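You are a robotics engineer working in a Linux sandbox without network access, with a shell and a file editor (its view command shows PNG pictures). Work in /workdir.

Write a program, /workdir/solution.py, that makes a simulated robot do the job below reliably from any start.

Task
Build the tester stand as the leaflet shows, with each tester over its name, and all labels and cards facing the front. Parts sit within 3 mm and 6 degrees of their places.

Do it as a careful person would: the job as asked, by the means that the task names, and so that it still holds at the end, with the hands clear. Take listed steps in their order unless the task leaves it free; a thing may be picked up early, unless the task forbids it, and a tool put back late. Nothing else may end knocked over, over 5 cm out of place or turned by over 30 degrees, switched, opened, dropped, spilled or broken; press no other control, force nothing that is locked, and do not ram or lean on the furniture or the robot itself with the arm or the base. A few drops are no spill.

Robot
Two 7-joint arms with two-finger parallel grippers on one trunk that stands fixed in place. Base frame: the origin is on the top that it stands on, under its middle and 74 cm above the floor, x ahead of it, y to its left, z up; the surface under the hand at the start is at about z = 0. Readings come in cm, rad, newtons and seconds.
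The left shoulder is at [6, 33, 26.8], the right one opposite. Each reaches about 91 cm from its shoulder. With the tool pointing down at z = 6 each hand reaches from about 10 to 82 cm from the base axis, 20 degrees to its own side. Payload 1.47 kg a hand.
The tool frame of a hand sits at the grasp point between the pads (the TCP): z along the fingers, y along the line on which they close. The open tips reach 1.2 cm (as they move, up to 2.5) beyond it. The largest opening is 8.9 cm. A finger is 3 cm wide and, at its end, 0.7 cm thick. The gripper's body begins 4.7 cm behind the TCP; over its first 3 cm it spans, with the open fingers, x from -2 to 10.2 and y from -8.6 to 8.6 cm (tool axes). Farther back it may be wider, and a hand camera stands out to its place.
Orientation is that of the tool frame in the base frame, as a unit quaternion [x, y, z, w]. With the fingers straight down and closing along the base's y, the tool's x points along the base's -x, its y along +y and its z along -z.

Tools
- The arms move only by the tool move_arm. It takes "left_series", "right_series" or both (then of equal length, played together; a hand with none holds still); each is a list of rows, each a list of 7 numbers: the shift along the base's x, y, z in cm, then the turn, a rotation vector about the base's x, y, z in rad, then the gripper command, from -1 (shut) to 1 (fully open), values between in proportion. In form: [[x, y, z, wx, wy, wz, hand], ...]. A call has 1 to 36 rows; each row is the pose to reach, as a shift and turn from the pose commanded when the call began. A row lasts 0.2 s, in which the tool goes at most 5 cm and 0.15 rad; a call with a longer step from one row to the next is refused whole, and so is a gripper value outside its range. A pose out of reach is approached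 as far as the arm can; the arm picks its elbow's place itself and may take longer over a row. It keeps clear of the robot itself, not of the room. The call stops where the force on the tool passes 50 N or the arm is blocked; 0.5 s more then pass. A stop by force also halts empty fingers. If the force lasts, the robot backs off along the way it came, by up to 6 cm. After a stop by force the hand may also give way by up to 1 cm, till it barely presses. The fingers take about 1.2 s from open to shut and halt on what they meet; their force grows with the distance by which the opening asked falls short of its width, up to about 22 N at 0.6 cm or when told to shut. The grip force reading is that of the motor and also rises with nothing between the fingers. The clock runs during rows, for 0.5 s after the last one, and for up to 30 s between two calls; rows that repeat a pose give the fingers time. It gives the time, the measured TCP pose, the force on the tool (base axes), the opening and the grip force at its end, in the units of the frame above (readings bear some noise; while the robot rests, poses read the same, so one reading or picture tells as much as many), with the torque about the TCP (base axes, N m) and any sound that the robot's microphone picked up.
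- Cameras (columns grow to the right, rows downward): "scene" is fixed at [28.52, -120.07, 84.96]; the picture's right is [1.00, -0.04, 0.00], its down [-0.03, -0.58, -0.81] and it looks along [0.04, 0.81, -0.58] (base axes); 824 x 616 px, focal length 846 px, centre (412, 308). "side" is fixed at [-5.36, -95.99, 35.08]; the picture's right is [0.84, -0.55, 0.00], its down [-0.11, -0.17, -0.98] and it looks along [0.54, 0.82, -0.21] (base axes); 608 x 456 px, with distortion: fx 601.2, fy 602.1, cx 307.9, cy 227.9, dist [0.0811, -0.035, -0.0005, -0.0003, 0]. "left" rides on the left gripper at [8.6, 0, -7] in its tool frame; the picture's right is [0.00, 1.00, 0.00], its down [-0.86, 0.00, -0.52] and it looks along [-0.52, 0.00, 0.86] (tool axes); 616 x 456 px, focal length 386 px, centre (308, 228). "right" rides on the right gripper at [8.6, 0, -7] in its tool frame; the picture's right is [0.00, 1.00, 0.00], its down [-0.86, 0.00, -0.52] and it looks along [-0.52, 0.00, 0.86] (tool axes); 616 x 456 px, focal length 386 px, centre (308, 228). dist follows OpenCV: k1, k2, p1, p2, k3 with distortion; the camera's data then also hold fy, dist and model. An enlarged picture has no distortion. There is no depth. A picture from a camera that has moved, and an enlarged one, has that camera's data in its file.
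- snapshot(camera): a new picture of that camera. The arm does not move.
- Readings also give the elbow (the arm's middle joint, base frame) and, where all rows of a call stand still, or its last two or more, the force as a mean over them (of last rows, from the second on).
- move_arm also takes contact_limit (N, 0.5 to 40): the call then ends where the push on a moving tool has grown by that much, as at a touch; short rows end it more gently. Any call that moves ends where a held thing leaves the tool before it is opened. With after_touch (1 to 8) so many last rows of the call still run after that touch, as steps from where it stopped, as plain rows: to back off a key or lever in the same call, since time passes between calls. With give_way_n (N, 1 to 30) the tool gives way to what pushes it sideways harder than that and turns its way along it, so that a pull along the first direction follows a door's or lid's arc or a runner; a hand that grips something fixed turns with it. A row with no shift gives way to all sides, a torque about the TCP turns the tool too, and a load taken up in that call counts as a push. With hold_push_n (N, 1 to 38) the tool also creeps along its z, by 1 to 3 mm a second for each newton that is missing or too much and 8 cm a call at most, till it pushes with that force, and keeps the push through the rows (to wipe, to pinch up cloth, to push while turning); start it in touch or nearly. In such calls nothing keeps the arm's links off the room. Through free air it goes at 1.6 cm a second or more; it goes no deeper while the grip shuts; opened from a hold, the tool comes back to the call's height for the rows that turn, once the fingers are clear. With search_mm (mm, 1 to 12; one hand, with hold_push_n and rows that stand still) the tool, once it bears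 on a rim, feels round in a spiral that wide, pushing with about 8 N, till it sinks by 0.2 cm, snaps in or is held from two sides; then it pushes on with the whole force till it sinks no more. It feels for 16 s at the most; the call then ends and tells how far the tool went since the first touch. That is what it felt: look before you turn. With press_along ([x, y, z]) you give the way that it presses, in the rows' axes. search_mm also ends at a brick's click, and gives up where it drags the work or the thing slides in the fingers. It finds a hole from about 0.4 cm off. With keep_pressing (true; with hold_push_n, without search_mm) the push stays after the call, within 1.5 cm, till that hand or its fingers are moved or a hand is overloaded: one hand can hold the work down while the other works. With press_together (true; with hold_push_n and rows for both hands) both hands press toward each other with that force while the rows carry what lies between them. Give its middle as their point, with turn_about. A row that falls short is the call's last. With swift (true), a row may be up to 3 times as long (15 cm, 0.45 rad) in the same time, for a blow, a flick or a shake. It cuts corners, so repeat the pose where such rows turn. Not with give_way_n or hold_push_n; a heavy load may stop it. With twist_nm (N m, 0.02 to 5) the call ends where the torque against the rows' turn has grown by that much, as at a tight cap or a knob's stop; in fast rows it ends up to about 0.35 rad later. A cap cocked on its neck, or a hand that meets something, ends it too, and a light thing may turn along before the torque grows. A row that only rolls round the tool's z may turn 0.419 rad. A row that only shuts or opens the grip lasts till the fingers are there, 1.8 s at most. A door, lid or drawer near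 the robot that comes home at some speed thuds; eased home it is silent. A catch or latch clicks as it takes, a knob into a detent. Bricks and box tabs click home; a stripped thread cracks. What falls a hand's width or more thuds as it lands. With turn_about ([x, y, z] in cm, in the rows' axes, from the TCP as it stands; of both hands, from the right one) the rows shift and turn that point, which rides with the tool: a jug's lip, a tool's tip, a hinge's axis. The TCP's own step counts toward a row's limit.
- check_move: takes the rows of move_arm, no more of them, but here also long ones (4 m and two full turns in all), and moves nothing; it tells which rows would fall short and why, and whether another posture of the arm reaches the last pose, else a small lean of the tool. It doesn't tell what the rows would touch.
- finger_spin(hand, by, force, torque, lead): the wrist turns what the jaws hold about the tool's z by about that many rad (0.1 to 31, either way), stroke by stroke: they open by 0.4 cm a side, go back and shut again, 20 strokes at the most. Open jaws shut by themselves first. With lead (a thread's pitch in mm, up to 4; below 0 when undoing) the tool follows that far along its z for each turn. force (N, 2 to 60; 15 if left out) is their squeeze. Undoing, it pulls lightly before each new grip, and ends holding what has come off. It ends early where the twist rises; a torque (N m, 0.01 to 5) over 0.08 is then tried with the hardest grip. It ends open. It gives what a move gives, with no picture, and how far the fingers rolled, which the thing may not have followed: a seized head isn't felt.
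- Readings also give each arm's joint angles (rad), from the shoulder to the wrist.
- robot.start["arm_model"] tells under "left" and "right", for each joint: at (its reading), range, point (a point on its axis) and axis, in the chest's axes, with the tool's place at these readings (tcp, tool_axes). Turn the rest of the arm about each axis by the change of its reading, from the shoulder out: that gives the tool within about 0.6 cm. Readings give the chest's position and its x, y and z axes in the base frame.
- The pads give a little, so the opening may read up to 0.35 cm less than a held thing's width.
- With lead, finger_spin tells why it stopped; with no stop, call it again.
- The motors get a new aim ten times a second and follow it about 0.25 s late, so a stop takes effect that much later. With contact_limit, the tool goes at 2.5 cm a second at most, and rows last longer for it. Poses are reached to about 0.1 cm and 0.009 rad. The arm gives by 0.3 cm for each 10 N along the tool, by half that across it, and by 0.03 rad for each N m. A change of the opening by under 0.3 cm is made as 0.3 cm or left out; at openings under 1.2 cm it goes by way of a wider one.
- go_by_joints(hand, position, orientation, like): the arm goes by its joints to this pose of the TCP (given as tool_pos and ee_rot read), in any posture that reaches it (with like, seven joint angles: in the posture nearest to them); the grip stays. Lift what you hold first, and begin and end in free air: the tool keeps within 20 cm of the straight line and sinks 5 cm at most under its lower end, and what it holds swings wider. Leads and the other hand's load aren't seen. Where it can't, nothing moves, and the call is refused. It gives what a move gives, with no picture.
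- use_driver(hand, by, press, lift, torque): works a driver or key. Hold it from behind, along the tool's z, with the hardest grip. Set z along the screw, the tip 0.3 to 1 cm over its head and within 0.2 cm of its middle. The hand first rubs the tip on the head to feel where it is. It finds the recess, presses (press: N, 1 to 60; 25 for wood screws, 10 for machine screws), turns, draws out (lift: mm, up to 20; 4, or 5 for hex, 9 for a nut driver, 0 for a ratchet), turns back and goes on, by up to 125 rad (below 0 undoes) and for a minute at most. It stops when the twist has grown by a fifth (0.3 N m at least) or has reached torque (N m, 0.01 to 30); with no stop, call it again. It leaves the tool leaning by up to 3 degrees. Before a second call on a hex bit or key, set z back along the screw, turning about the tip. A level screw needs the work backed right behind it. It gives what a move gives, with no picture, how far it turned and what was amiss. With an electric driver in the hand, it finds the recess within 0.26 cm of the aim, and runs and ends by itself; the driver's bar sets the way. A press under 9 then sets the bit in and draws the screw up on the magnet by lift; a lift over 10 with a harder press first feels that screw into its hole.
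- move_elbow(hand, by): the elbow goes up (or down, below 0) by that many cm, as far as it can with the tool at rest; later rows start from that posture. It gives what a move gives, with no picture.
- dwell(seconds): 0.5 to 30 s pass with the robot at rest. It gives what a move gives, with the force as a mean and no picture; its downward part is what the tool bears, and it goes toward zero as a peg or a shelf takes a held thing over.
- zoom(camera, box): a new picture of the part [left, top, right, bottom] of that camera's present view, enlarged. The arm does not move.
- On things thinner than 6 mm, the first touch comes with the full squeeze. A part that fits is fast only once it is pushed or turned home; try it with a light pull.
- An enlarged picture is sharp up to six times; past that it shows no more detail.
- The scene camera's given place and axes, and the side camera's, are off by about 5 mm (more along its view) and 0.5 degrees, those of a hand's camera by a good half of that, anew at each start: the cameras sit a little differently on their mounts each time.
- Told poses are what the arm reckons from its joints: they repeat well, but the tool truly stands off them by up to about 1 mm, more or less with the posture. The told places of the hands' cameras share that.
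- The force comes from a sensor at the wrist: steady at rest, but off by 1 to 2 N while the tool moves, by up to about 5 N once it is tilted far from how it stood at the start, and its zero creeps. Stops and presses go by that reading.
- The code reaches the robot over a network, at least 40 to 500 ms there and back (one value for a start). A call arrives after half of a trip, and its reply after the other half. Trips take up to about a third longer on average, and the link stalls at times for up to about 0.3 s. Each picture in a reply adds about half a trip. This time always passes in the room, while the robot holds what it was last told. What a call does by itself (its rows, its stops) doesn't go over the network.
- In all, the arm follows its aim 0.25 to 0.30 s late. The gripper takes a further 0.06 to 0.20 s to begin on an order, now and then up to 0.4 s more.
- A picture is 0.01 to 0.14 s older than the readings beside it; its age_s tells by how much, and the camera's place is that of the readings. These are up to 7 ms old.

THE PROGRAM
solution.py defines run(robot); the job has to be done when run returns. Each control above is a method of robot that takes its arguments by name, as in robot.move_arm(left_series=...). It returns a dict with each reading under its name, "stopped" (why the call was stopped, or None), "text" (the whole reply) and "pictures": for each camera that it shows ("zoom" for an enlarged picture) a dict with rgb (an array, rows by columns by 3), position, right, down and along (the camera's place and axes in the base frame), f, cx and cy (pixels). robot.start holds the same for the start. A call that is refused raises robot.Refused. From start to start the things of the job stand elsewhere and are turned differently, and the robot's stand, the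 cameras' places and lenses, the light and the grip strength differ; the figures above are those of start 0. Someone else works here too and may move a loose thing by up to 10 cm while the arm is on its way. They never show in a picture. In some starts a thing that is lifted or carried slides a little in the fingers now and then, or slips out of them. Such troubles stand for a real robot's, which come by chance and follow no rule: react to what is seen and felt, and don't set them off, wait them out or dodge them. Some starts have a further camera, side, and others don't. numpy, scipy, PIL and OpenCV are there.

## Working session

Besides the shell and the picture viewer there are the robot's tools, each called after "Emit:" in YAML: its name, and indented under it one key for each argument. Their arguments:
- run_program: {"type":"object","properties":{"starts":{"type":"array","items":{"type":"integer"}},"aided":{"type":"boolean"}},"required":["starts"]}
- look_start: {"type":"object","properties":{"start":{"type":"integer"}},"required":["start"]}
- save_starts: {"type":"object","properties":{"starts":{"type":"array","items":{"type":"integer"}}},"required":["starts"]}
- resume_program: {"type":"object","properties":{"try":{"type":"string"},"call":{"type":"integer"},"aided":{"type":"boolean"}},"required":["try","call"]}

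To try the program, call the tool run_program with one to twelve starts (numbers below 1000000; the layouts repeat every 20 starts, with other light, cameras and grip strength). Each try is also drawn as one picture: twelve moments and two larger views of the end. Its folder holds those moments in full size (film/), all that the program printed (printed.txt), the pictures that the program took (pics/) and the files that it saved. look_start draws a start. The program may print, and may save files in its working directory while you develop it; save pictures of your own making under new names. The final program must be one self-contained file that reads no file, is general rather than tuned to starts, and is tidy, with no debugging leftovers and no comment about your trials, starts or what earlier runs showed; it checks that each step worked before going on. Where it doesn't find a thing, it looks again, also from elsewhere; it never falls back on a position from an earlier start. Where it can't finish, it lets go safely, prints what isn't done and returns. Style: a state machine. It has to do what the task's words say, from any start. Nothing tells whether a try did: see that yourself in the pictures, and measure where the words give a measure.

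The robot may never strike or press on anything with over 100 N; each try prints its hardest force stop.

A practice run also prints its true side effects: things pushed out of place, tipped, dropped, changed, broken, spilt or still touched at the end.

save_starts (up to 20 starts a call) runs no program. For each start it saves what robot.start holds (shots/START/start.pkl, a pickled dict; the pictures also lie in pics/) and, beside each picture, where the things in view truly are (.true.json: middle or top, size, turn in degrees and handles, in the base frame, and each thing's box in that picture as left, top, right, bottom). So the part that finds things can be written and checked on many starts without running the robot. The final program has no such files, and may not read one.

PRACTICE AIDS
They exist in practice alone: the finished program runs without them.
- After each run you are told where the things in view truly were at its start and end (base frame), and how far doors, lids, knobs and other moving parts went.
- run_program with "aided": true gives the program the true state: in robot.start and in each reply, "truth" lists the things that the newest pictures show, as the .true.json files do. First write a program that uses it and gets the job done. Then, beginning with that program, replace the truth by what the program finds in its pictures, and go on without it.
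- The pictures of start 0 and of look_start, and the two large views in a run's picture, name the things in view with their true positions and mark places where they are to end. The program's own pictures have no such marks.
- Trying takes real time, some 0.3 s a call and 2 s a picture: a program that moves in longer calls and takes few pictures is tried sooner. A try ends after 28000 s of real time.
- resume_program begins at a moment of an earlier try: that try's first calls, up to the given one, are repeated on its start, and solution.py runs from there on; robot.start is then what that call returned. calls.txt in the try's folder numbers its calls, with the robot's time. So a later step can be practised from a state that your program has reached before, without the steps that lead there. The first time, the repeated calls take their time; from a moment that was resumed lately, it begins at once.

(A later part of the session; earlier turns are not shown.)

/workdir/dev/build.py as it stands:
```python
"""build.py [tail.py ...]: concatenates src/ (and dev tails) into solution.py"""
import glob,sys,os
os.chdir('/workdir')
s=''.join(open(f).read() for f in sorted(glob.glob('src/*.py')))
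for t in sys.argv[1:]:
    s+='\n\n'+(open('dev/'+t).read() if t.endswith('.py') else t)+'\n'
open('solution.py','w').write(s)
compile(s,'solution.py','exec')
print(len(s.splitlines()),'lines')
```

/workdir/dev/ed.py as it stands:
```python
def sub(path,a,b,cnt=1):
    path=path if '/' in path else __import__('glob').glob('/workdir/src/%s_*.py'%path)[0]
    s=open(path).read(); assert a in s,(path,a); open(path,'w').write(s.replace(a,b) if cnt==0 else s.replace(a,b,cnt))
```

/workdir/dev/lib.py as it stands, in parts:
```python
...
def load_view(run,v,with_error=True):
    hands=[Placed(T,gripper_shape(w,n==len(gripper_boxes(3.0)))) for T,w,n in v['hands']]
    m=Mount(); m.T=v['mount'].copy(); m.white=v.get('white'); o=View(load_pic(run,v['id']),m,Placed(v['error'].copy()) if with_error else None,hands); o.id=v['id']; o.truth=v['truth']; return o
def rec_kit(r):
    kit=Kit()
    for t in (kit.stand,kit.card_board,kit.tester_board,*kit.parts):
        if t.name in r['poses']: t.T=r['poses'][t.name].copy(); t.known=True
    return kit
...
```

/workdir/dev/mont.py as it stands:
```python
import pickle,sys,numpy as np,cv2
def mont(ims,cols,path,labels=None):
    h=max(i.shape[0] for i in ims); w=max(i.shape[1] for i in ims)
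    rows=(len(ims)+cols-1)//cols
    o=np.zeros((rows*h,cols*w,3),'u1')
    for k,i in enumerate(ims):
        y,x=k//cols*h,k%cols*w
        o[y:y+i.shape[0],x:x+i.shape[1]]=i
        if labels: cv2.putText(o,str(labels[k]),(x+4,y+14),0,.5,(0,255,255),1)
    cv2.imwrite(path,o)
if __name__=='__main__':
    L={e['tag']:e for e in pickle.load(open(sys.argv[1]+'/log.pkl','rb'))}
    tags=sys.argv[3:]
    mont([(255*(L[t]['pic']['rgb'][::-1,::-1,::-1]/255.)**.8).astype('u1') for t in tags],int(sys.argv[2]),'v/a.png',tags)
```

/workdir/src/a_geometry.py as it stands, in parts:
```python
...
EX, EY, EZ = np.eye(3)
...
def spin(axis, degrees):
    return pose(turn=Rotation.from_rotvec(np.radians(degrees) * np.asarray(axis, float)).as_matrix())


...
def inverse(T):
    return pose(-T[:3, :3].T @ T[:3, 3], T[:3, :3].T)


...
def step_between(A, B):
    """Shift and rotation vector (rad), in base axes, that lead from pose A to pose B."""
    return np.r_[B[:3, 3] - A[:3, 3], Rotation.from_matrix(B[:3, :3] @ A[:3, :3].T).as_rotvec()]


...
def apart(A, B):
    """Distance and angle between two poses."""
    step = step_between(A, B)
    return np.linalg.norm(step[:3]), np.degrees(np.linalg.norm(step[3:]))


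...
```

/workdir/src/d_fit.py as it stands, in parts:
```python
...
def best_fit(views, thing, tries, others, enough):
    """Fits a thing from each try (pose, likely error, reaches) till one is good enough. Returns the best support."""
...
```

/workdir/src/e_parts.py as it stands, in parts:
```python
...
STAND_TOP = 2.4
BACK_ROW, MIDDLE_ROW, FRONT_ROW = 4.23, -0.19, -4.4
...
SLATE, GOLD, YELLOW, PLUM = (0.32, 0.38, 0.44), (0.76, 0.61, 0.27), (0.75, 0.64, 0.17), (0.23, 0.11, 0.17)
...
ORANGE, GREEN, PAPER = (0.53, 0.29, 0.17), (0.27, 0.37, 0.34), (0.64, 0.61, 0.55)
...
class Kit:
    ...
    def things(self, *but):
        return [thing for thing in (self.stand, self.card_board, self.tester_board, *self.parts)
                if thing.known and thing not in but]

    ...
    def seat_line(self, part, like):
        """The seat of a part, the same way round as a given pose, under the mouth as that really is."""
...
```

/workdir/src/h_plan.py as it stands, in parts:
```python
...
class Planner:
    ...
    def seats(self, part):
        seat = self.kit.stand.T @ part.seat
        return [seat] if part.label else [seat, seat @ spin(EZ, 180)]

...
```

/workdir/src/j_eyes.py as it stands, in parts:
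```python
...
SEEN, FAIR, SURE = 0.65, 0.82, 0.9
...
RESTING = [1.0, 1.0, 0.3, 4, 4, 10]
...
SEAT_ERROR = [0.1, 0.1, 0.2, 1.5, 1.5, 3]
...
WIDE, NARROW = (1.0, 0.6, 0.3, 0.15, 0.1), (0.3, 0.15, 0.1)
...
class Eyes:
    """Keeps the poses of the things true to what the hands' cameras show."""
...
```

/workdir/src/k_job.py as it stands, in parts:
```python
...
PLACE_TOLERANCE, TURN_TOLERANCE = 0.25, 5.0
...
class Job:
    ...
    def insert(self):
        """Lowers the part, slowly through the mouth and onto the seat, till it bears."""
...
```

View /workdir/v/a.png

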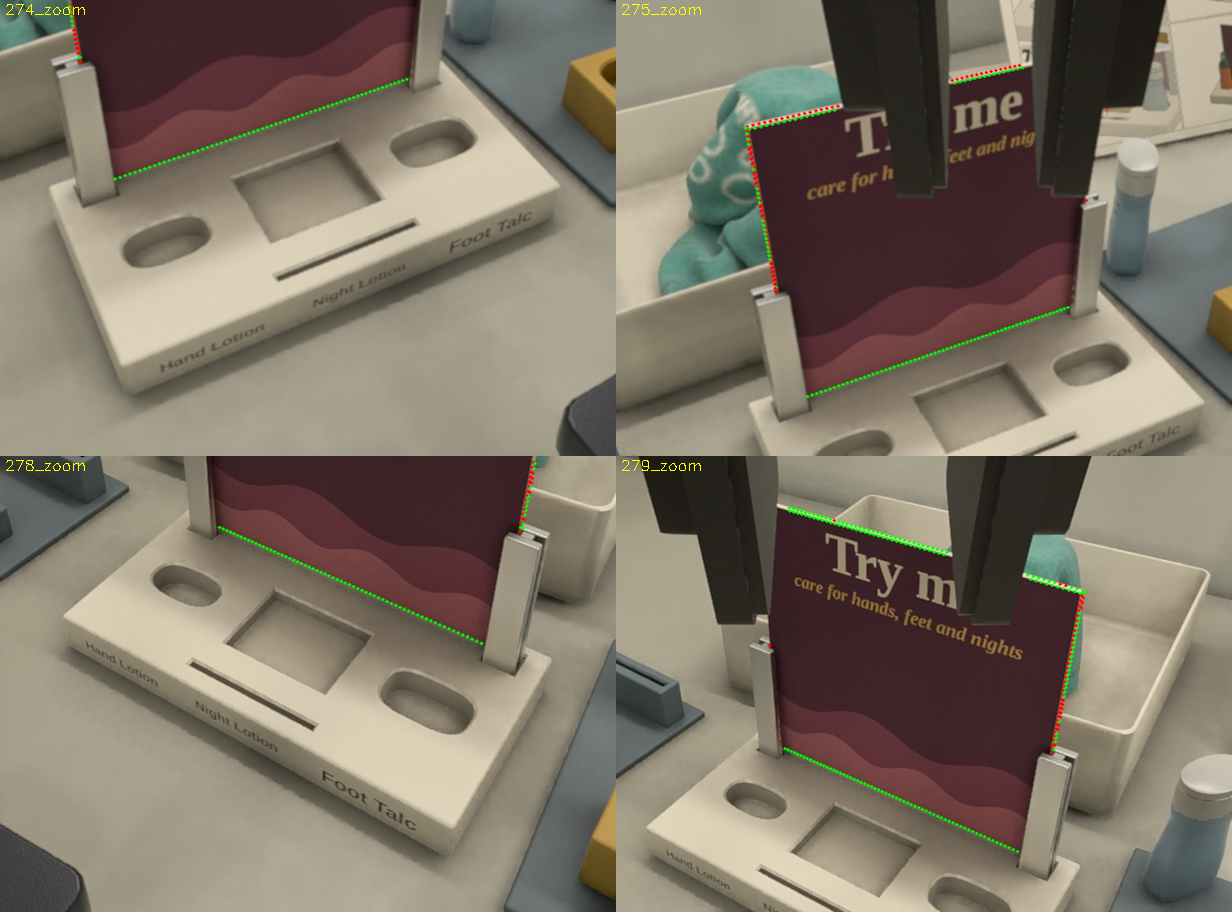

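```bash
cd /workdir && cat dev/t4.py dev/t1.py && python3 - <<'E'
import sys; sys.path.insert(0,'dev')
from ed import sub
sub('e','(0, FRONT_ROW, 1.4), STAND_TOP, holds, [YELLOW, PAPER], (2.6, 1.9, 3.4), 0.5)','(0, FRONT_ROW, 1.2), STAND_TOP, holds, [YELLOW, PAPER], (2.6, 1.9, 3.4), 0.5)')
sub('j','''        return [part for part in parts if SEEN < best_fit(
            views, part, [(part.T, SEAT_ERROR, reaches) for reaches in (NARROW[1:], WIDE[1:])], kit.things(part), SURE)]
''','''        return [part for part in parts if self.fit_seated(part, views) > SEEN]

    def fit_seated(self, part, views):
        """Fits a part within the play of its seat, unless the pictures clearly show it elsewhere."""
        seat, others = self.kit.seat_line(part, part.T), self.kit.things(part)
        leans = (0, -SLOT_LEAN, SLOT_LEAN) if part is self.kit.ticket else (0,)
        play = SLOT_PLAY if part is self.kit.ticket else SEAT_PLAY
        snug = best_fit(views, part, [(seat @ spin(EX, lean), play, NARROW) for lean in leans], others, SURE)
        if snug < FAIR:
            in_seat = part.T
            loose = best_fit(views, part, [(seat, RESTING, WIDE)], others, SURE)
            if loose > snug + 0.2:
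                return loose
            part.T = in_seat
        return snug
''')
sub('j','SEAT_ERROR = [0.1, 0.1, 0.2, 1.5, 1.5, 3]\n','SEAT_PLAY = [0.03, 0.03, 0.02, 0.3, 0.3, 0.5]\nSLOT_PLAY, SLOT_LEAN = [0.1, 0.03, 0.02, 1.0, 0.3, 0.5], 4.0\nMATE_ERROR = [0.1, 0.1, 0.05, 1.0, 1.0, 1.0]\n')
sub('j','mate: SEAT_ERROR for','mate: MATE_ERROR for')
sub('k','PLACE_TOLERANCE, TURN_TOLERANCE = 0.25, 5.0','PLACE_TOLERANCE, TURN_TOLERANCE = 0.3, 6.0')
E
cat > dev/s1.py <<'E'
from lib import *
for run in sys.argv[1:]:
  R=pickle.load(open(run+'/rec.pkl','rb'))
  for r in R:
    if r['tag']!='measure_seated': continue
    kit=rec_kit(r); views=[load_view(run,v) for v in r['views']]
    e=Eyes(None,kit,None)
    for p in kit.parts:
        if p.name in r['things']:
            s=e.fit_seated(p,views)
            seat=kit.seat_line(p,p.T)
            print(r['n'],p.name[:8].ljust(8),'%.2f'%s,step_between(np.eye(4),inverse(seat)@p.T)*[1,1,1,57,57,57])
E
cd dev && python3 s1.py ../runs/013_start3 ../runs/013_start0 | grep -v "^870\|^908"
```

```text
from lib import *
rig=Rig(Fake(0)); kit=truth_kit(int(sys.argv[1])); pl=Planner(rig,kit)
for part in kit.parts:
    if part.name==sys.argv[2]: break
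    part.known=True; part.on_stand=part.seat; kit.follow_stand()
print(show(part.T))
for T,nm in ((part.T,'take'),(raised(kit.stand.T@part.seat,part.drop),'put')):
  for g in part.grasps:
    tool=T@g.tool; op=g.approach_opening if nm=='take' else g.release_opening
    c=approach_clearance(tool,op,kit.obstacles(part))
    if c>-.3:
        who=min((approach_clearance(tool,op,[t]),t.name) for t in kit.obstacles(part))[1]
        print(nm,g.width,g.tool[:3,3],'yaw %.0f lean %.0f'%(hand_yaw(tool),np.degrees(np.arcsin(-g.tool[2,0]))),'c %.2f'%c,who,[round(pl.stretch_cost(s,tool),1) for s in SIDES])
from lib import *
rig=Rig(Fake(0))
for n in map(int,sys.argv[1:]):
    kit=truth_kit(n); pl=Planner(rig,kit); o=[]; t=time.time()
    for part in kit.parts:
        while part.known:
            p=next(pl.plans(part),None)
            if p is None: o.append(part.name+' NONE'); break
            g=p.grasp.tool; tk=part.T@g; pt=p.goal@g
            o.append('%s %s%.1f %.0f>%.0f/%.0f'%(part.name[:7],p.side[0].upper(),p.cost,hand_yaw(tk),hand_yaw(pt),np.degrees(np.arcsin(-g[2,0])))+('' if p.final else ' relay(%.0f,%.0f)'%tuple(p.goal[:2,3])))
            if p.final: break
            part.T=p.goal
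        part.known=True; part.on_stand=part.seat; kit.follow_stand()
    print(n,'%.0fs'%(time.time()-t),' | '.join(o),flush=True)
138 right po 0.94 [-0.03 -0.01 -0.01 -0.1   0.06  0.22]
196 left pos 0.91 [-0.    0.03 -0.01 -0.01 -0.02 -0.11]
263 header c 0.80 [ 0.03  0.01 -0.01 -0.12 -0.16 -0.2 ]
279 header c 0.80 [-0.   -0.01  0.01 -0.06 -0.1  -0.25]
306 header c 0.82 [-0.03 -0.01  0.   -0.11 -0.07 -0.21]
402 header c 0.84 [ 0.02  0.04 -0.04 -0.04 -0.22 -0.44]
456 plinth   0.98 [-0.03 -0.05  0.01  0.1  -0.01  0.05]
533 night lo 0.88 [ 0.02  0.02  0.03 -0.47  0.21  0.92]
623 foot tal 0.93 [-0.02  0.02  0.01 -0.02  0.17 -0.19]
722 hand lot 0.98 [-0.01 -0.    0.03 -0.02 -0.05 -0.75]
804 price ti 0.94 [ 0.02 -0.01 -0.01 -0.14 -0.   -0.17]
832 right po 0.85 [-0.03 -0.01  0.01 -0.02  0.04 -0.14]
832 left pos 0.81 [ 0.04 -0.03  0.03  0.06  0.16  0.42]
832 header c 0.83 [-0.03 -0.01 -0.03 -0.39 -0.15 -0.46]
832 plinth   0.91 [-0.03 -0.05  0.01  0.03 -0.08  0.12]
832 night lo 0.88 [0.02 0.16 0.03 0.13 0.08 1.69]
832 foot tal 0.84 [-0.01  0.03  0.05  0.11 -0.04 -0.32]
832 hand lot 0.92 [-0.05 -0.04  0.1   0.01  0.45 -0.37]
832 price ti 0.93 [ 0.01  0.03 -0.01  0.3  -0.04 -0.14]
843 right po 0.89 [-0.05 -0.03  0.01  0.05  0.08  0.12]
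881 right po 0.90 [-0.04 -0.02  0.01 -0.03  0.07  0.06]
121 right po 0.94 [-0.    0.01 -0.02  0.04  0.06  0.76]
176 left pos 0.89 [ 0.   -0.03 -0.    0.16  0.05  0.16]
242 header c 0.90 [ 0.05 -0.02  0.01 -0.14 -0.03  0.19]
299 plinth   0.97 [-0.03 -0.04  0.   -0.31 -0.04  0.14]
357 night lo 0.94 [ 0.02  0.01  0.04 -0.33  0.23 -0.31]
414 foot tal 0.97 [-0.02 -0.02  0.02  0.22  0.19  1.19]
475 hand lot 0.96 [ 0.02  0.02  0.03 -0.32  0.17 -0.08]
540 price ti 0.97 [ 0.09 -0.03 -0.02 -4.01 -0.03  0.17]
573 right po 0.90 [-0.04 -0.02 -0.01 -0.06  0.18  0.75]
573 left pos 0.87 [ 0.01 -0.02  0.02  0.19  0.12  0.52]
573 header c 0.85 [ 0.04 -0.02 -0.02 -0.2   0.28  0.57]
573 plinth   0.92 [-0.04 -0.03  0.01 -0.11 -0.04  0.05]
573 night lo 0.93 [0.05 0.12 0.04 0.4  0.13 0.33]
573 foot tal 0.91 [ 0.01 -0.01  0.05  0.47 -0.15 -0.8 ]
573 hand lot 0.98 [ 0.02  0.03  0.07 -0.09  0.28 -0.12]
573 price ti 0.93 [ 0.11  0.03 -0.01 -3.2   0.02  0.25]
```

```bash
cd /workdir && python3 - <<'E'
import sys; sys.path.insert(0,'dev')
from ed import sub
sub('k','min(apart(part.T, seat) for seat in self.planner.seats(part))','min(apart(part.T, self.kit.seat_line(part, seat)) for seat in self.planner.seats(part))')
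E
cd dev && python3 t4.py 0 "price ticket" | grep put; python3 t1.py 0 1 2 3
```

```text
put 0.2 [ 2.39 -0.    5.11] yaw 92 lean 12 c 0.06 night lotion [0.0, 0.0]
put 0.2 [ 2.57 -0.    5.06] yaw 92 lean 18 c 0.15 plinth [0.0, np.float64(0.1)]
put 0.2 [ 2.75 -0.    4.99] yaw 92 lean 24 c 0.11 plinth [0.0, np.float64(0.5)]
put 0.2 [ 2.93 -0.    4.9 ] yaw 92 lean 30 c -0.20 foot talc [0.0, np.float64(0.8)]
put 0.2 [-2.57  0.    5.06] yaw 92 lean -18 c -0.01 hand lotion [0.0, np.float64(0.2)]
put 0.2 [ 2.79 -0.    5.11] yaw 92 lean 12 c 0.32 plinth [0.0, 0.0]
put 0.2 [ 2.97 -0.    5.06] yaw 92 lean 18 c 0.29 plinth [0.0, np.float64(0.1)]
put 0.2 [ 3.15 -0.    4.99] yaw 92 lean 24 c 0.12 foot talc [0.0, np.float64(0.5)]
put 0.2 [ 3.33 -0.    4.9 ] yaw 92 lean 30 c -0.23 foot talc [0.0, np.float64(0.9)]
put 0.2 [-2.79  0.    5.11] yaw 92 lean -12 c -0.21 night lotion [0.0, np.float64(0.2)]
put 0.2 [-2.97  0.    5.06] yaw 92 lean -18 c -0.01 hand lotion [0.0, np.float64(0.2)]
put 0.2 [ 3.19 -0.    5.11] yaw 92 lean 12 c 0.37 plinth [0.0, 0.0]
put 0.2 [ 3.37 -0.    5.06] yaw 92 lean 18 c 0.18 foot talc [0.0, np.float64(0.2)]
put 0.2 [ 3.55 -0.    4.99] yaw 92 lean 24 c -0.22 foot talc [0.0, np.float64(0.6)]
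put 0.2 [-3.19  0.    5.11] yaw 92 lean -12 c 0.14 night lotion [0.0, np.float64(0.2)]
put 0.2 [-3.37  0.    5.06] yaw 92 lean -18 c -0.01 hand lotion [0.0, np.float64(0.2)]
put 0.2 [-2.39  0.    5.11] yaw -88 lean 12 c 0.06 night lotion [np.float64(0.1), 0.0]
put 0.2 [ 2.57 -0.    5.06] yaw -88 lean -18 c 0.11 night lotion [np.float64(0.3), np.float64(0.1)]
put 0.2 [ 2.75 -0.    4.99] yaw -88 lean -24 c 0.11 plinth [np.float64(0.3), np.float64(0.5)]
put 0.2 [ 2.93 -0.    4.9 ] yaw -88 lean -30 c -0.11 foot talc [np.float64(0.4), np.float64(0.8)]
put 0.2 [-2.79  0.    5.11] yaw -88 lean 12 c 0.17 hand lotion [np.float64(0.1), 0.0]
put 0.2 [ 2.79 -0.    5.11] yaw -88 lean -12 c -0.21 night lotion [np.float64(0.3), 0.0]
put 0.2 [ 2.97 -0.    5.06] yaw -88 lean -18 c 0.29 plinth [np.float64(0.3), np.float64(0.1)]
put 0.2 [ 3.15 -0.    4.99] yaw -88 lean -24 c 0.12 foot talc [np.float64(0.3), np.float64(0.5)]
put 0.2 [ 3.33 -0.    4.9 ] yaw -88 lean -30 c -0.23 foot talc [np.float64(0.4), np.float64(0.9)]
put 0.2 [-3.19  0.    5.11] yaw -88 lean 12 c 0.17 hand lotion [np.float64(0.1), 0.0]
put 0.2 [ 3.19 -0.    5.11] yaw -88 lean -12 c 0.14 night lotion [np.float64(0.3), 0.0]
put 0.2 [ 3.37 -0.    5.06] yaw -88 lean -18 c 0.18 foot talc [np.float64(0.3), np.float64(0.2)]
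put 0.2 [ 3.55 -0.    4.99] yaw -88 lean -24 c -0.22 foot talc [np.float64(0.3), np.float64(0.6)]
0 4s right p L0.1 -3>2/-0 | left po L0.6 -3>2/-0 | header  L0.2 -93>-88/-0 | plinth R1.0 -89>2/15 | night l R1.1 0>2/15 | foot ta L1.1 0>2/45 | hand lo L3.1 0>2/25 | price t R3.2 87>92/12
1 8s right p L0.1 4>-7/-0 | left po R0.5 4>-7/-0 | header  L0.2 94>83/-0 | plinth L1.3 -85>-7/15 | night l L2.5 0>-7/15 | foot ta R4.4 -141>90/-0 relay(31,-23) | foot ta L1.5 0>-7/35 | hand lo L1.1 -105>-7/35 | price t L3.4 94>83/12
2 5s right p L0.3 3>-5/-0 | left po L0.8 3>-5/-0 | header  L0.2 93>85/-0 | plinth R1.5 -94>-5/22 | night l L0.4 11>-5/15 | foot ta L1.1 11>-5/45 | hand lo L3.7 11>-5/25 | price t R3.1 93>85/12
3 15s right p R0.0 -6>-3/-0 | left po L1.6 -6>-3/-0 | header  L0.2 84>87/-0 | plinth R2.3 175>-3/22 | night l L0.5 0>-3/15 | foot ta R3.9 146>-90/12 relay(22,-16) | foot ta L1.1 0>-3/45 | hand lo L3.4 -180>135/-0 relay(16,7) | hand lo R1.1 -45>-3/35 | price t R3.2 84>87/12
```

```bash
cd /workdir && sed -i 's/(2.6, 1.9, 3.4), 0.5)/(2.6, 1.9, 3.4), 0.7)/' src/e_parts.py && python3 dev/build.py dbg.py
```

```text
1997 lines
```

Emit:
run_program:
  starts: [1,2,4,5,6,7,8,9]
  aided: true

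```text
start 1: the program ran to its end; ended at 1319 s after 644 calls; force stops 0; side effects: none; picture: runs/014_start1/film.png
truly, at the start (base frame, cm): tester stand middle [22.7, -5.2, 1.2], turned -97.0 degrees; plinth middle [18.9, -27.2, 2.2], turned 5.0 degrees; night lotion tester middle [31.3, -33.3, 5.9], turned -90.0 degrees; hand lotion tester middle [22.5, -35.3, 5.4], turned 165.0 degrees; foot talc tester middle [33.3, -26.7, 4.8], turned 39.0 degrees; grooved post middle [25.0, 28.4, 5.8], turned -86.0 degrees; grooved post middle [25.9, 15.4, 5.8], turned -86.0 degrees; header card middle [32.1, 22.3, 9.3], turned -86.0 degrees; price ticket middle [20.1, 21.5, 2.7], turned -86.0 degrees; tester stand leaflet middle [51.7, -41.4, 13.3], turned -92.0 degrees; baby t-shirt middle [49.1, -2.0, 3.8], its own corners (two of the hem, then the upper outer ends) [[44.3, -5.6, 0.6], [47.6, -4.2, 0.6], [57.3, -7.1, 1.1], [45.5, 7.2, 0.5]], the middle of its top edge [57.2, 2.5, 1.1], 24% lying open; linen basket middle [48.5, -1.0, 3.5], turned -90.0 degrees; tester board middle [26.5, -28.5, 0.3], turned -90.0 degrees; card board middle [25.9, 21.9, 1.9], turned -86.0 degrees
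truly, at the end (base frame, cm): tester stand middle [22.7, -5.2, 1.2], turned -97.0 degrees; plinth middle [22.6, -5.2, 3.2], turned 83.0 degrees; night lotion tester middle [22.6, -5.2, 8.6], turned -96.0 degrees; hand lotion tester middle [23.4, 2.0, 5.7], turned -96.0 degrees; foot talc tester middle [21.7, -12.3, 5.1], turned -96.0 degrees; grooved post middle [25.8, -14.8, 5.4], turned -97.0 degrees; grooved post middle [28.0, 3.4, 5.4], turned -97.0 degrees; header card middle [26.9, -5.8, 10.9], turned -97.0 degrees; price ticket middle [18.4, -4.8, 3.1], turned -96.0 degrees; pump head middle [26.0, -77.0, 18.9], turned -90.0 degrees; tester stand leaflet middle [51.7, -41.4, 13.3], turned -92.0 degrees; screw collar middle [26.0, -75.0, 13.5], turned -90.0 degrees; lotion pump middle [26.0, -75.0, 12.0], turned -90.0 degrees; bulk lotion bottle middle [26.0, -75.0, 6.9], turned -90.0 degrees; tester board middle [26.5, -28.5, 0.3], turned -90.0 degrees
The tester stand is built.

start 2: the program ran to its end; ended at 252 s after 142 calls; force stops 0; side effects: none; picture: runs/014_start2/film.png
truly, at the start (base frame, cm): tester stand middle [33.0, 6.6, 1.2], turned -95.0 degrees; plinth middle [23.9, -11.8, 2.2], turned -4.0 degrees; night lotion tester middle [34.5, -22.8, 5.9], turned -79.0 degrees; hand lotion tester middle [25.1, -24.5, 5.4], turned -79.0 degrees; foot talc tester middle [32.8, -13.6, 4.8], turned -79.0 degrees; grooved post middle [29.9, 39.1, 5.8], turned -87.0 degrees; grooved post middle [30.6, 26.2, 5.8], turned -87.0 degrees; header card middle [37.0, 33.0, 9.3], turned -87.0 degrees; price ticket middle [25.0, 32.4, 2.7], turned -87.0 degrees; tester board middle [28.9, -18.9, 0.3], turned -79.0 degrees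; tester stand leaflet middle [51.6, -33.2, 13.3], turned -92.0 degrees; card board middle [30.8, 32.7, 1.9], turned -87.0 degrees; baby t-shirt middle [54.1, 7.9, 3.8], its own corners (two of the hem, then the upper outer ends) [[49.3, 4.4, 0.6], [52.6, 5.8, 0.6], [62.3, 2.9, 1.1], [50.5, 17.2, 0.5]], the middle of its top edge [62.2, 12.4, 1.1], 24% lying open; linen basket middle [53.5, 9.0, 3.5], turned -90.0 degrees
truly, at the end (base frame, cm): tester stand middle [33.0, 6.6, 1.2], turned -95.0 degrees; plinth middle [23.9, -11.8, 2.2], turned -4.0 degrees; night lotion tester middle [34.5, -22.8, 5.9], turned -79.0 degrees; hand lotion tester middle [25.1, -24.5, 5.4], turned -79.0 degrees; foot talc tester middle [32.8, -13.6, 4.8], turned -79.0 degrees; grooved post middle [29.9, 39.1, 5.8], turned -87.0 degrees; grooved post middle [32.4, 18.3, 3.1], turned -95.0 degrees; header card middle [37.0, 33.0, 9.3], turned -87.0 degrees; price ticket middle [25.0, 32.3, 2.7], turned -87.0 degrees; pump head middle [31.0, -67.0, 18.9], turned -90.0 degrees; screw collar middle [31.0, -65.0, 13.5], turned -90.0 degrees; lotion pump middle [31.0, -65.0, 12.0], turned -90.0 degrees; bulk lotion bottle middle [31.0, -65.0, 6.9], turned -90.0 degrees; tester stand leaflet middle [51.6, -33.2, 13.3], turned -92.0 degrees; card board middle [30.8, 32.7, 1.9], turned -87.0 degrees
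Trouble: the left hand was stopped on its way: stopped in row 6 (left hand): the held thing left the tool; the commanded pose is now the measured one.
Trouble: no hand can take the right post.
Trouble: no hand can take the right post.
Trouble: no hand can take the right post.
Trouble: no hand can take the right post.
Trouble: no hand can take the right post.
Trouble: no hand can take the right post.
Trouble: no hand can take the right post.
Not done: right post, left post, header card, plinth, night lotion, foot talc, hand lotion, price ticket.

start 4: the program ran to its end; ended at 1194 s after 725 calls; force stops 0; side effects: none; picture: runs/014_start4/film.png
truly, at the start (base frame, cm): tester stand middle [22.6, -2.9, 1.2], turned -78.0 degrees; night lotion tester middle [29.4, -31.7, 5.9], turned -94.0 degrees; hand lotion tester middle [19.8, -31.1, 5.4], turned -94.0 degrees; foot talc tester middle [30.0, -22.4, 4.8], turned -94.0 degrees; grooved post middle [26.2, 29.5, 5.8], turned -90.0 degrees; grooved post middle [26.2, 16.5, 5.8], turned -90.0 degrees; header card middle [32.9, 23.0, 9.3], turned -90.0 degrees; price ticket middle [20.9, 23.0, 2.7], turned -90.0 degrees; tester stand leaflet middle [47.9, -39.7, 13.3], turned -97.0 degrees; baby t-shirt middle [49.1, -2.0, 3.8], its own corners (two of the hem, then the upper outer ends) [[44.3, -5.6, 0.6], [47.6, -4.2, 0.6], [57.3, -7.1, 1.1], [45.5, 7.2, 0.5]], the middle of its top edge [57.2, 2.5, 1.1], 24% lying open; linen basket middle [48.5, -1.0, 3.5], turned -90.0 degrees; tester board middle [24.9, -26.6, 0.3], turned -94.0 degrees; card board middle [26.7, 23.0, 1.9], turned -90.0 degrees
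truly, at the end (base frame, cm): tester stand middle [22.6, -2.9, 1.2], turned -78.0 degrees; plinth middle [22.5, -2.9, 3.2], turned -78.0 degrees; night lotion tester middle [22.5, -2.9, 8.6], turned -80.0 degrees; hand lotion tester middle [21.0, 4.1, 5.7], turned -78.0 degrees; foot talc tester middle [23.9, -9.9, 5.1], turned -78.0 degrees; grooved post middle [24.8, 6.9, 5.4], turned -78.0 degrees; grooved post middle [28.6, -11.0, 5.4], turned -78.0 degrees; header card middle [26.8, -2.1, 10.9], turned -78.0 degrees; price ticket middle [18.3, -3.7, 3.1], turned -78.0 degrees; tester stand leaflet middle [47.9, -39.7, 13.3], turned -97.0 degrees; pump head middle [26.0, -77.0, 18.9], turned -90.0 degrees; screw collar middle [26.0, -75.0, 13.5], turned -90.0 degrees; lotion pump middle [26.0, -75.0, 12.0], turned -90.0 degrees; bulk lotion bottle middle [26.0, -75.0, 6.9], turned -90.0 degrees
The tester stand is built.

start 5: the program ran to its end; ended at 2458 s after 1249 calls; force stops 0; side effects: none; picture: runs/014_start5/film.png
truly, at the start (base frame, cm): tester stand middle [23.4, 13.5, 1.2], turned -89.0 degrees; plinth middle [22.1, -5.2, 2.2], turned -148.0 degrees; night lotion tester middle [31.6, -15.1, 5.9], turned 87.0 degrees; hand lotion tester middle [21.7, -17.5, 5.4], turned -85.0 degrees; foot talc tester middle [30.5, -7.4, 4.8], turned -85.0 degrees; grooved post middle [26.0, 43.0, 5.8], turned -90.0 degrees; grooved post middle [26.0, 30.0, 5.8], turned -90.0 degrees; header card middle [32.7, 36.5, 9.3], turned -90.0 degrees; price ticket middle [20.7, 36.5, 2.7], turned -90.0 degrees; baby t-shirt middle [49.1, 12.9, 3.8], its own corners (two of the hem, then the upper outer ends) [[44.3, 9.4, 0.6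], [47.6, 10.8, 0.6], [57.3, 7.9, 1.1], [45.5, 22.2, 0.5]], the middle of its top edge [57.2, 17.4, 1.1], 24% lying open; linen basket middle [48.5, 14.0, 3.5], turned -90.0 degrees; card board middle [26.5, 36.5, 1.9], turned -90.0 degrees; tester stand leaflet middle [54.7, -24.9, 13.3], turned -95.0 degrees; tester board middle [26.1, -12.3, 0.3], turned -85.0 degrees
truly, at the end (base frame, cm): tester stand middle [23.4, 13.5, 1.2], turned -89.0 degrees; plinth middle [23.2, 13.6, 3.2], turned -89.0 degrees; night lotion tester middle [23.2, 13.6, 8.6], turned -91.0 degrees; hand lotion tester middle [30.3, -6.6, 5.4], turned -91.0 degrees; foot talc tester middle [23.3, 6.3, 5.1], turned -91.0 degrees; grooved post middle [27.5, 22.7, 5.4], turned -89.0 degrees; grooved post middle [27.7, 4.4, 5.4], turned -89.0 degrees; header card middle [27.6, 13.6, 10.9], turned -89.0 degrees; price ticket middle [20.7, 36.5, 2.7], turned -90.0 degrees; pump head middle [26.0, -62.0, 18.9], turned -90.0 degrees; screw collar middle [26.0, -60.0, 13.5], turned -90.0 degrees; lotion pump middle [26.0, -60.0, 12.0], turned -90.0 degrees; bulk lotion bottle middle [26.0, -60.0, 6.9], turned -90.0 degrees; card board middle [26.5, 36.5, 1.9], turned -90.0 degrees; tester stand leaflet middle [54.7, -24.9, 13.3], turned -95.0 degrees
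Trouble: the hand lotion does not go in.
Trouble: the way with the hand lotion is barred.
Trouble: the hand lotion does not go in.
Trouble: the way with the hand lotion is barred.
Trouble: the hand lotion does not go in.
Trouble: the way with the hand lotion is barred.
Trouble: the hand lotion does not go in.
Trouble: the way with the hand lotion is barred.
Trouble: the hand lotion does not go in.
Trouble: the way with the hand lotion is barred.
Trouble: the hand lotion does not go in.
Trouble: the way with the hand lotion is barred.
Trouble: the hand lotion does not go in.
Not done: hand lotion, price ticket.

start 6: the program ran to its end; ended at 817 s after 427 calls; force stops 0; side effects: none; picture: runs/014_start6/film.png
truly, at the start (base frame, cm): tester stand middle [18.9, 0.8, 1.2], turned -97.0 degrees; plinth middle [19.9, -19.4, 2.2], turned -32.0 degrees; night lotion tester middle [26.3, -28.3, 5.9], turned -90.0 degrees; hand lotion tester middle [16.7, -28.3, 5.4], turned -90.0 degrees; foot talc tester middle [26.3, -19.0, 4.8], turned -90.0 degrees; grooved post middle [21.0, 33.0, 5.8], turned -90.0 degrees; grooved post middle [21.0, 20.0, 5.8], turned -90.0 degrees; header card middle [27.7, 26.5, 9.3], turned -90.0 degrees; price ticket middle [15.7, 26.5, 2.7], turned -90.0 degrees; baby t-shirt middle [44.1, 3.0, 3.8], its own corners (two of the hem, then the upper outer ends) [[39.3, -0.6, 0.6], [42.6, 0.8, 0.6], [52.3, -2.1, 1.1], [40.5, 12.2, 0.5]], the middle of its top edge [52.2, 7.5, 1.1], 24% lying open; linen basket middle [43.5, 4.0, 3.5], turned -90.0 degrees; card board middle [21.5, 26.5, 1.9], turned -90.0 degrees; tester stand leaflet middle [48.5, -38.2, 13.3], turned -83.0 degrees; tester board middle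 [21.5, -23.5, 0.3], turned -90.0 degrees
truly, at the end (base frame, cm): tester stand middle [18.9, 0.8, 1.2], turned -97.0 degrees; plinth middle [19.9, -19.4, 2.2], turned -32.0 degrees; night lotion tester middle [26.3, -28.3, 5.9], turned -90.0 degrees; hand lotion tester middle [16.7, -28.3, 5.4], turned -90.0 degrees; foot talc tester middle [26.3, -19.0, 4.8], turned -90.0 degrees; grooved post middle [21.0, 33.0, 5.8], turned -90.0 degrees; grooved post middle [22.1, -8.7, 5.4], turned -97.0 degrees; header card middle [27.7, 26.5, 9.3], turned -90.0 degrees; price ticket middle [15.7, 26.5, 2.7], turned -90.0 degrees; tester stand leaflet middle [48.5, -38.2, 13.3], turned -83.0 degrees; bulk lotion bottle middle [21.0, -70.0, 6.9], turned -90.0 degrees
Trouble: no hand can take the right post.
Not done: left post, header card, plinth, night lotion, foot talc, hand lotion, price ticket.

start 7: the simulator could not run this start; take another

start 8: the program ran to its end; ended at 1152 s after 652 calls; force stops 0; side effects: none; picture: runs/014_start8/film.png
truly, at the start (base frame, cm): tester stand middle [33.4, 8.2, 1.2], turned -88.0 degrees; plinth middle [26.6, -14.3, 2.2], turned -113.0 degrees; night lotion tester middle [32.4, -26.4, 5.9], turned -43.0 degrees; hand lotion tester middle [26.2, -24.8, 5.4], turned 78.0 degrees; foot talc tester middle [32.4, -14.8, 4.8], turned -91.0 degrees; grooved post middle [30.1, 37.7, 5.8], turned -88.0 degrees; grooved post middle [30.4, 24.8, 5.8], turned -88.0 degrees; header card middle [37.0, 31.4, 9.3], turned -88.0 degrees; price ticket middle [25.0, 31.1, 2.7], turned -88.0 degrees; card board middle [30.8, 31.3, 1.9], turned -88.0 degrees; tester board middle [27.6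, -19.2, 0.3], turned -91.0 degrees; baby t-shirt middle [54.1, 7.9, 3.8], its own corners (two of the hem, then the upper outer ends) [[49.3, 4.4, 0.6], [52.6, 5.8, 0.6], [62.3, 2.9, 1.1], [50.5, 17.2, 0.5]], the middle of its top edge [62.2, 12.4, 1.1], 24% lying open; linen basket middle [53.5, 9.0, 3.5], turned -90.0 degrees; tester stand leaflet middle [56.8, -33.2, 13.3], turned -84.0 degrees
truly, at the end (base frame, cm): tester stand middle [33.4, 8.2, 1.2], turned -88.0 degrees; plinth middle [33.1, 8.2, 3.2], turned -89.0 degrees; night lotion tester middle [33.2, 8.2, 8.6], turned -89.0 degrees; hand lotion tester middle [33.0, 15.4, 5.7], turned -89.0 degrees; foot talc tester middle [33.4, 1.0, 5.1], turned -89.0 degrees; grooved post middle [37.3, 17.4, 5.4], turned 92.0 degrees; grooved post middle [37.8, -0.9, 5.4], turned -88.0 degrees; header card middle [37.5, 8.3, 10.9], turned -88.0 degrees; price ticket middle [29.0, 8.0, 3.1], turned -88.0 degrees; pump head middle [31.0, -67.0, 18.9], turned -90.0 degrees; screw collar middle [31.0, -65.0, 13.5], turned -90.0 degrees; lotion pump middle [31.0, -65.0, 12.0], turned -90.0 degrees; bulk lotion bottle middle [31.0, -65.0, 6.9], turned -90.0 degrees; tester stand leaflet middle [56.8, -33.2, 13.3], turned -84.0 degrees; card board middle [30.8, 31.3, 1.9], turned -88.0 degrees
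The tester stand is built.

start 9: the simulator could not run this start; take another
```

```bash
cd /workdir; ls runs | tail -9; ls runs/014_start7 runs/014_start9 | head -20; free -m; sed -n '/MAKE_PLAN/,$p' runs/014_start2/log.txt | cut -c1-200 | head -50
```

```text
013_start3
014_start1
014_start2
014_start4
014_start5
014_start6
014_start7
014_start8
014_start9
runs/014_start7:
arm.txt
log.txt
pics
printed.txt
solution.py

runs/014_start9:
arm.txt
log.txt
pics
printed.txt
solution.py
               total        used        free      shared  buff/cache   available
Mem:            3984         345        3596          13         268        3638
Swap:              0           0           0
#68 t=124 rt=135 MAKE_PLAN right post
  plan left cost 0.2 w 1.6 yaw 3>-5 lean -0 final
#71 t=128 rt=139 APPROACH right post
    #75 strays [] {'stand': 0.96, 'card bo': 0.95, 'right p': 0.99, 'left po': 0.93, 'header ': 0.98, 'price t': 1.0}
    #76 track right post left -> True [30.75 26.16  0.74] y-86.7 t0.3 err [ 0.17 -0.06 -0.06] dyaw 0.3 sup [1.0]
#76 t=133 rt=142 TAKE right post
      #78 move_arm left [30.74, 26.15, 9.65] F [0.2, 0.0, -0.1] w 3.43  
    #79 track right post left -> True [30.71 26.14  0.66] y-86.7 t0.2 err [ 0.12 -0.07 -0.14] dyaw 0.3 sup [0.94]
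  width 1.60 held-nominal [-0.    0.03  0.02 -0.38 -0.18 -0.08]
#80 t=141 rt=145 LIFT right post
      #81 move_arm left [30.7, 26.15, 13.72] F [0.0, 0.0, -0.5] w 1.6  
    #82 check_load right post left -> True [30.56 26.1   3.19] y-86.3 t1.2 err [ 0.06 -0.    0.39] dyaw 0.7 sup [0.93]
  weight 0.4
#82 t=144 rt=146 CARRY right post
      #84 move_arm left [33.84, 9.7, 14.64] F [0.3, 0.0, -0.1] w 0.0 stopped in row 6 (left hand): the held thing left the tool; the commanded p 
  TROUBLE the left hand was stopped on its way: stopped in row 6 (left hand): the held thing left the tool; the commanded pose is now the measured one
#84 t=146 rt=147 RECOVER right post
      #86 move_arm left [33.85, 9.73, 21.99] F [0.2, 0.0, -0.1] w 2.58  
#86 t=152 rt=149 CHOOSE right post
#86 t=152 rt=149 LOCATE right post
    #89 track right post left -> True [29.35 26.67  0.96] y-85.5 t1.3 err [-3.06  8.26  2.86] dyaw 9.5 ttilt 62 sup [0.73]
#89 t=155 rt=151 MAKE_PLAN right post
  plan left cost 0.5 w 1.6 yaw 4>-5 lean -0 final
#90 t=155 rt=153 APPROACH right post
    #94 strays [] {'stand': 0.92, 'card bo': 1.0, 'right p': 0.61, 'left po': 0.94, 'header ': 1.0, 'price t': 1.0}
    #95 track right post left -> False [29.35 26.67  0.96] y-85.5 t1.3 err [-3.06  8.26  2.86] dyaw 9.5 ttilt 62 sup [0.46]
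    #98 track right post left -> True [29.36 26.65  0.93] y-85.8 t1.9 err [-3.2   8.3   2.83] dyaw 9.2 ttilt 62 sup [0.73]
#98 t=165 rt=160 CHOOSE right post
#98 t=165 rt=160 LOCATE right post
    #101 track right post left -> True [29.36 26.71  0.81] y-85.7 t1.8 err [-3.2   8.36  2.71] dyaw 9.3 ttilt 62 sup [0.75]
#101 t=168 rt=161 MAKE_PLAN right post
  plan right cost 0.4 w 1.6 yaw 4>-5 lean 15 final
#104 t=172 rt=164 APPROACH right post
    #108 strays [] {'stand': 0.92, 'card bo': 0.97, 'right p': 0.4, 'left po': 0.91, 'header ': 1.0, 'price t': 0.78}
    #109 track right post right -> False [29.36 26.71  0.81] y-85.7 t1.8 err [-3.2   8.36  2.71] dyaw 9.3 ttilt 62 sup [0.26]
    #114 track right post left -> True [29.45 26.29  0.4 ] y-88.4 t3.6 err [-3.27  7.97  2.29] dyaw 6.6 ttilt 62 sup [0.75]
#114 t=190 rt=173 CHOOSE right post
#114 t=190 rt=173 LOCATE right post
    #117 track right post left -> False [29.45 26.29  0.4 ] y-88.4 t3.6 err [-3.27  7.97  2.29] dyaw 6.6 ttilt 62 sup [0.68]
    #119 track right post left -> False [23.  32.   0.8] y120.0 t0.0 err [-6.9 -7.1  0. ] dyaw -153.0 sup [0.44]
    #120 track right post left -> False [27.   8.5  0. ] y90.0 t0.0 err [-5.4 -9.8  1.9] dyaw -175.0 ttilt 62 sup [0.43]
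    #121 track right post left -> False [45.  35.5  0. ] y15.0 t0.0 err [15.1 -3.6 -0.8] dyaw 102.0 sup [0.0]
    #122 track right post left -> True [27.35  5.    1.04] y176.5 t90.8 err [-4.57 -8.32 -2.13] dyaw -88.5 ttilt 62 sup [0.88]
#122 t=193 rt=927 MAKE_PLAN right post
  TROUBLE no hand can take the right post
#122 t=193 rt=928 RECOVER right post
#122 t=193 rt=928 CHOOSE right post
#122 t=193 rt=928 LOCATE right post
    #125 track right post left -> True [27.34  4.89  0.6 ] y175.9 t90.6 err [-4.59 -8.44 -2.55] dyaw -89.1 ttilt 62 sup [0.85]
#125 t=221 rt=930 MAKE_PLAN right post
```

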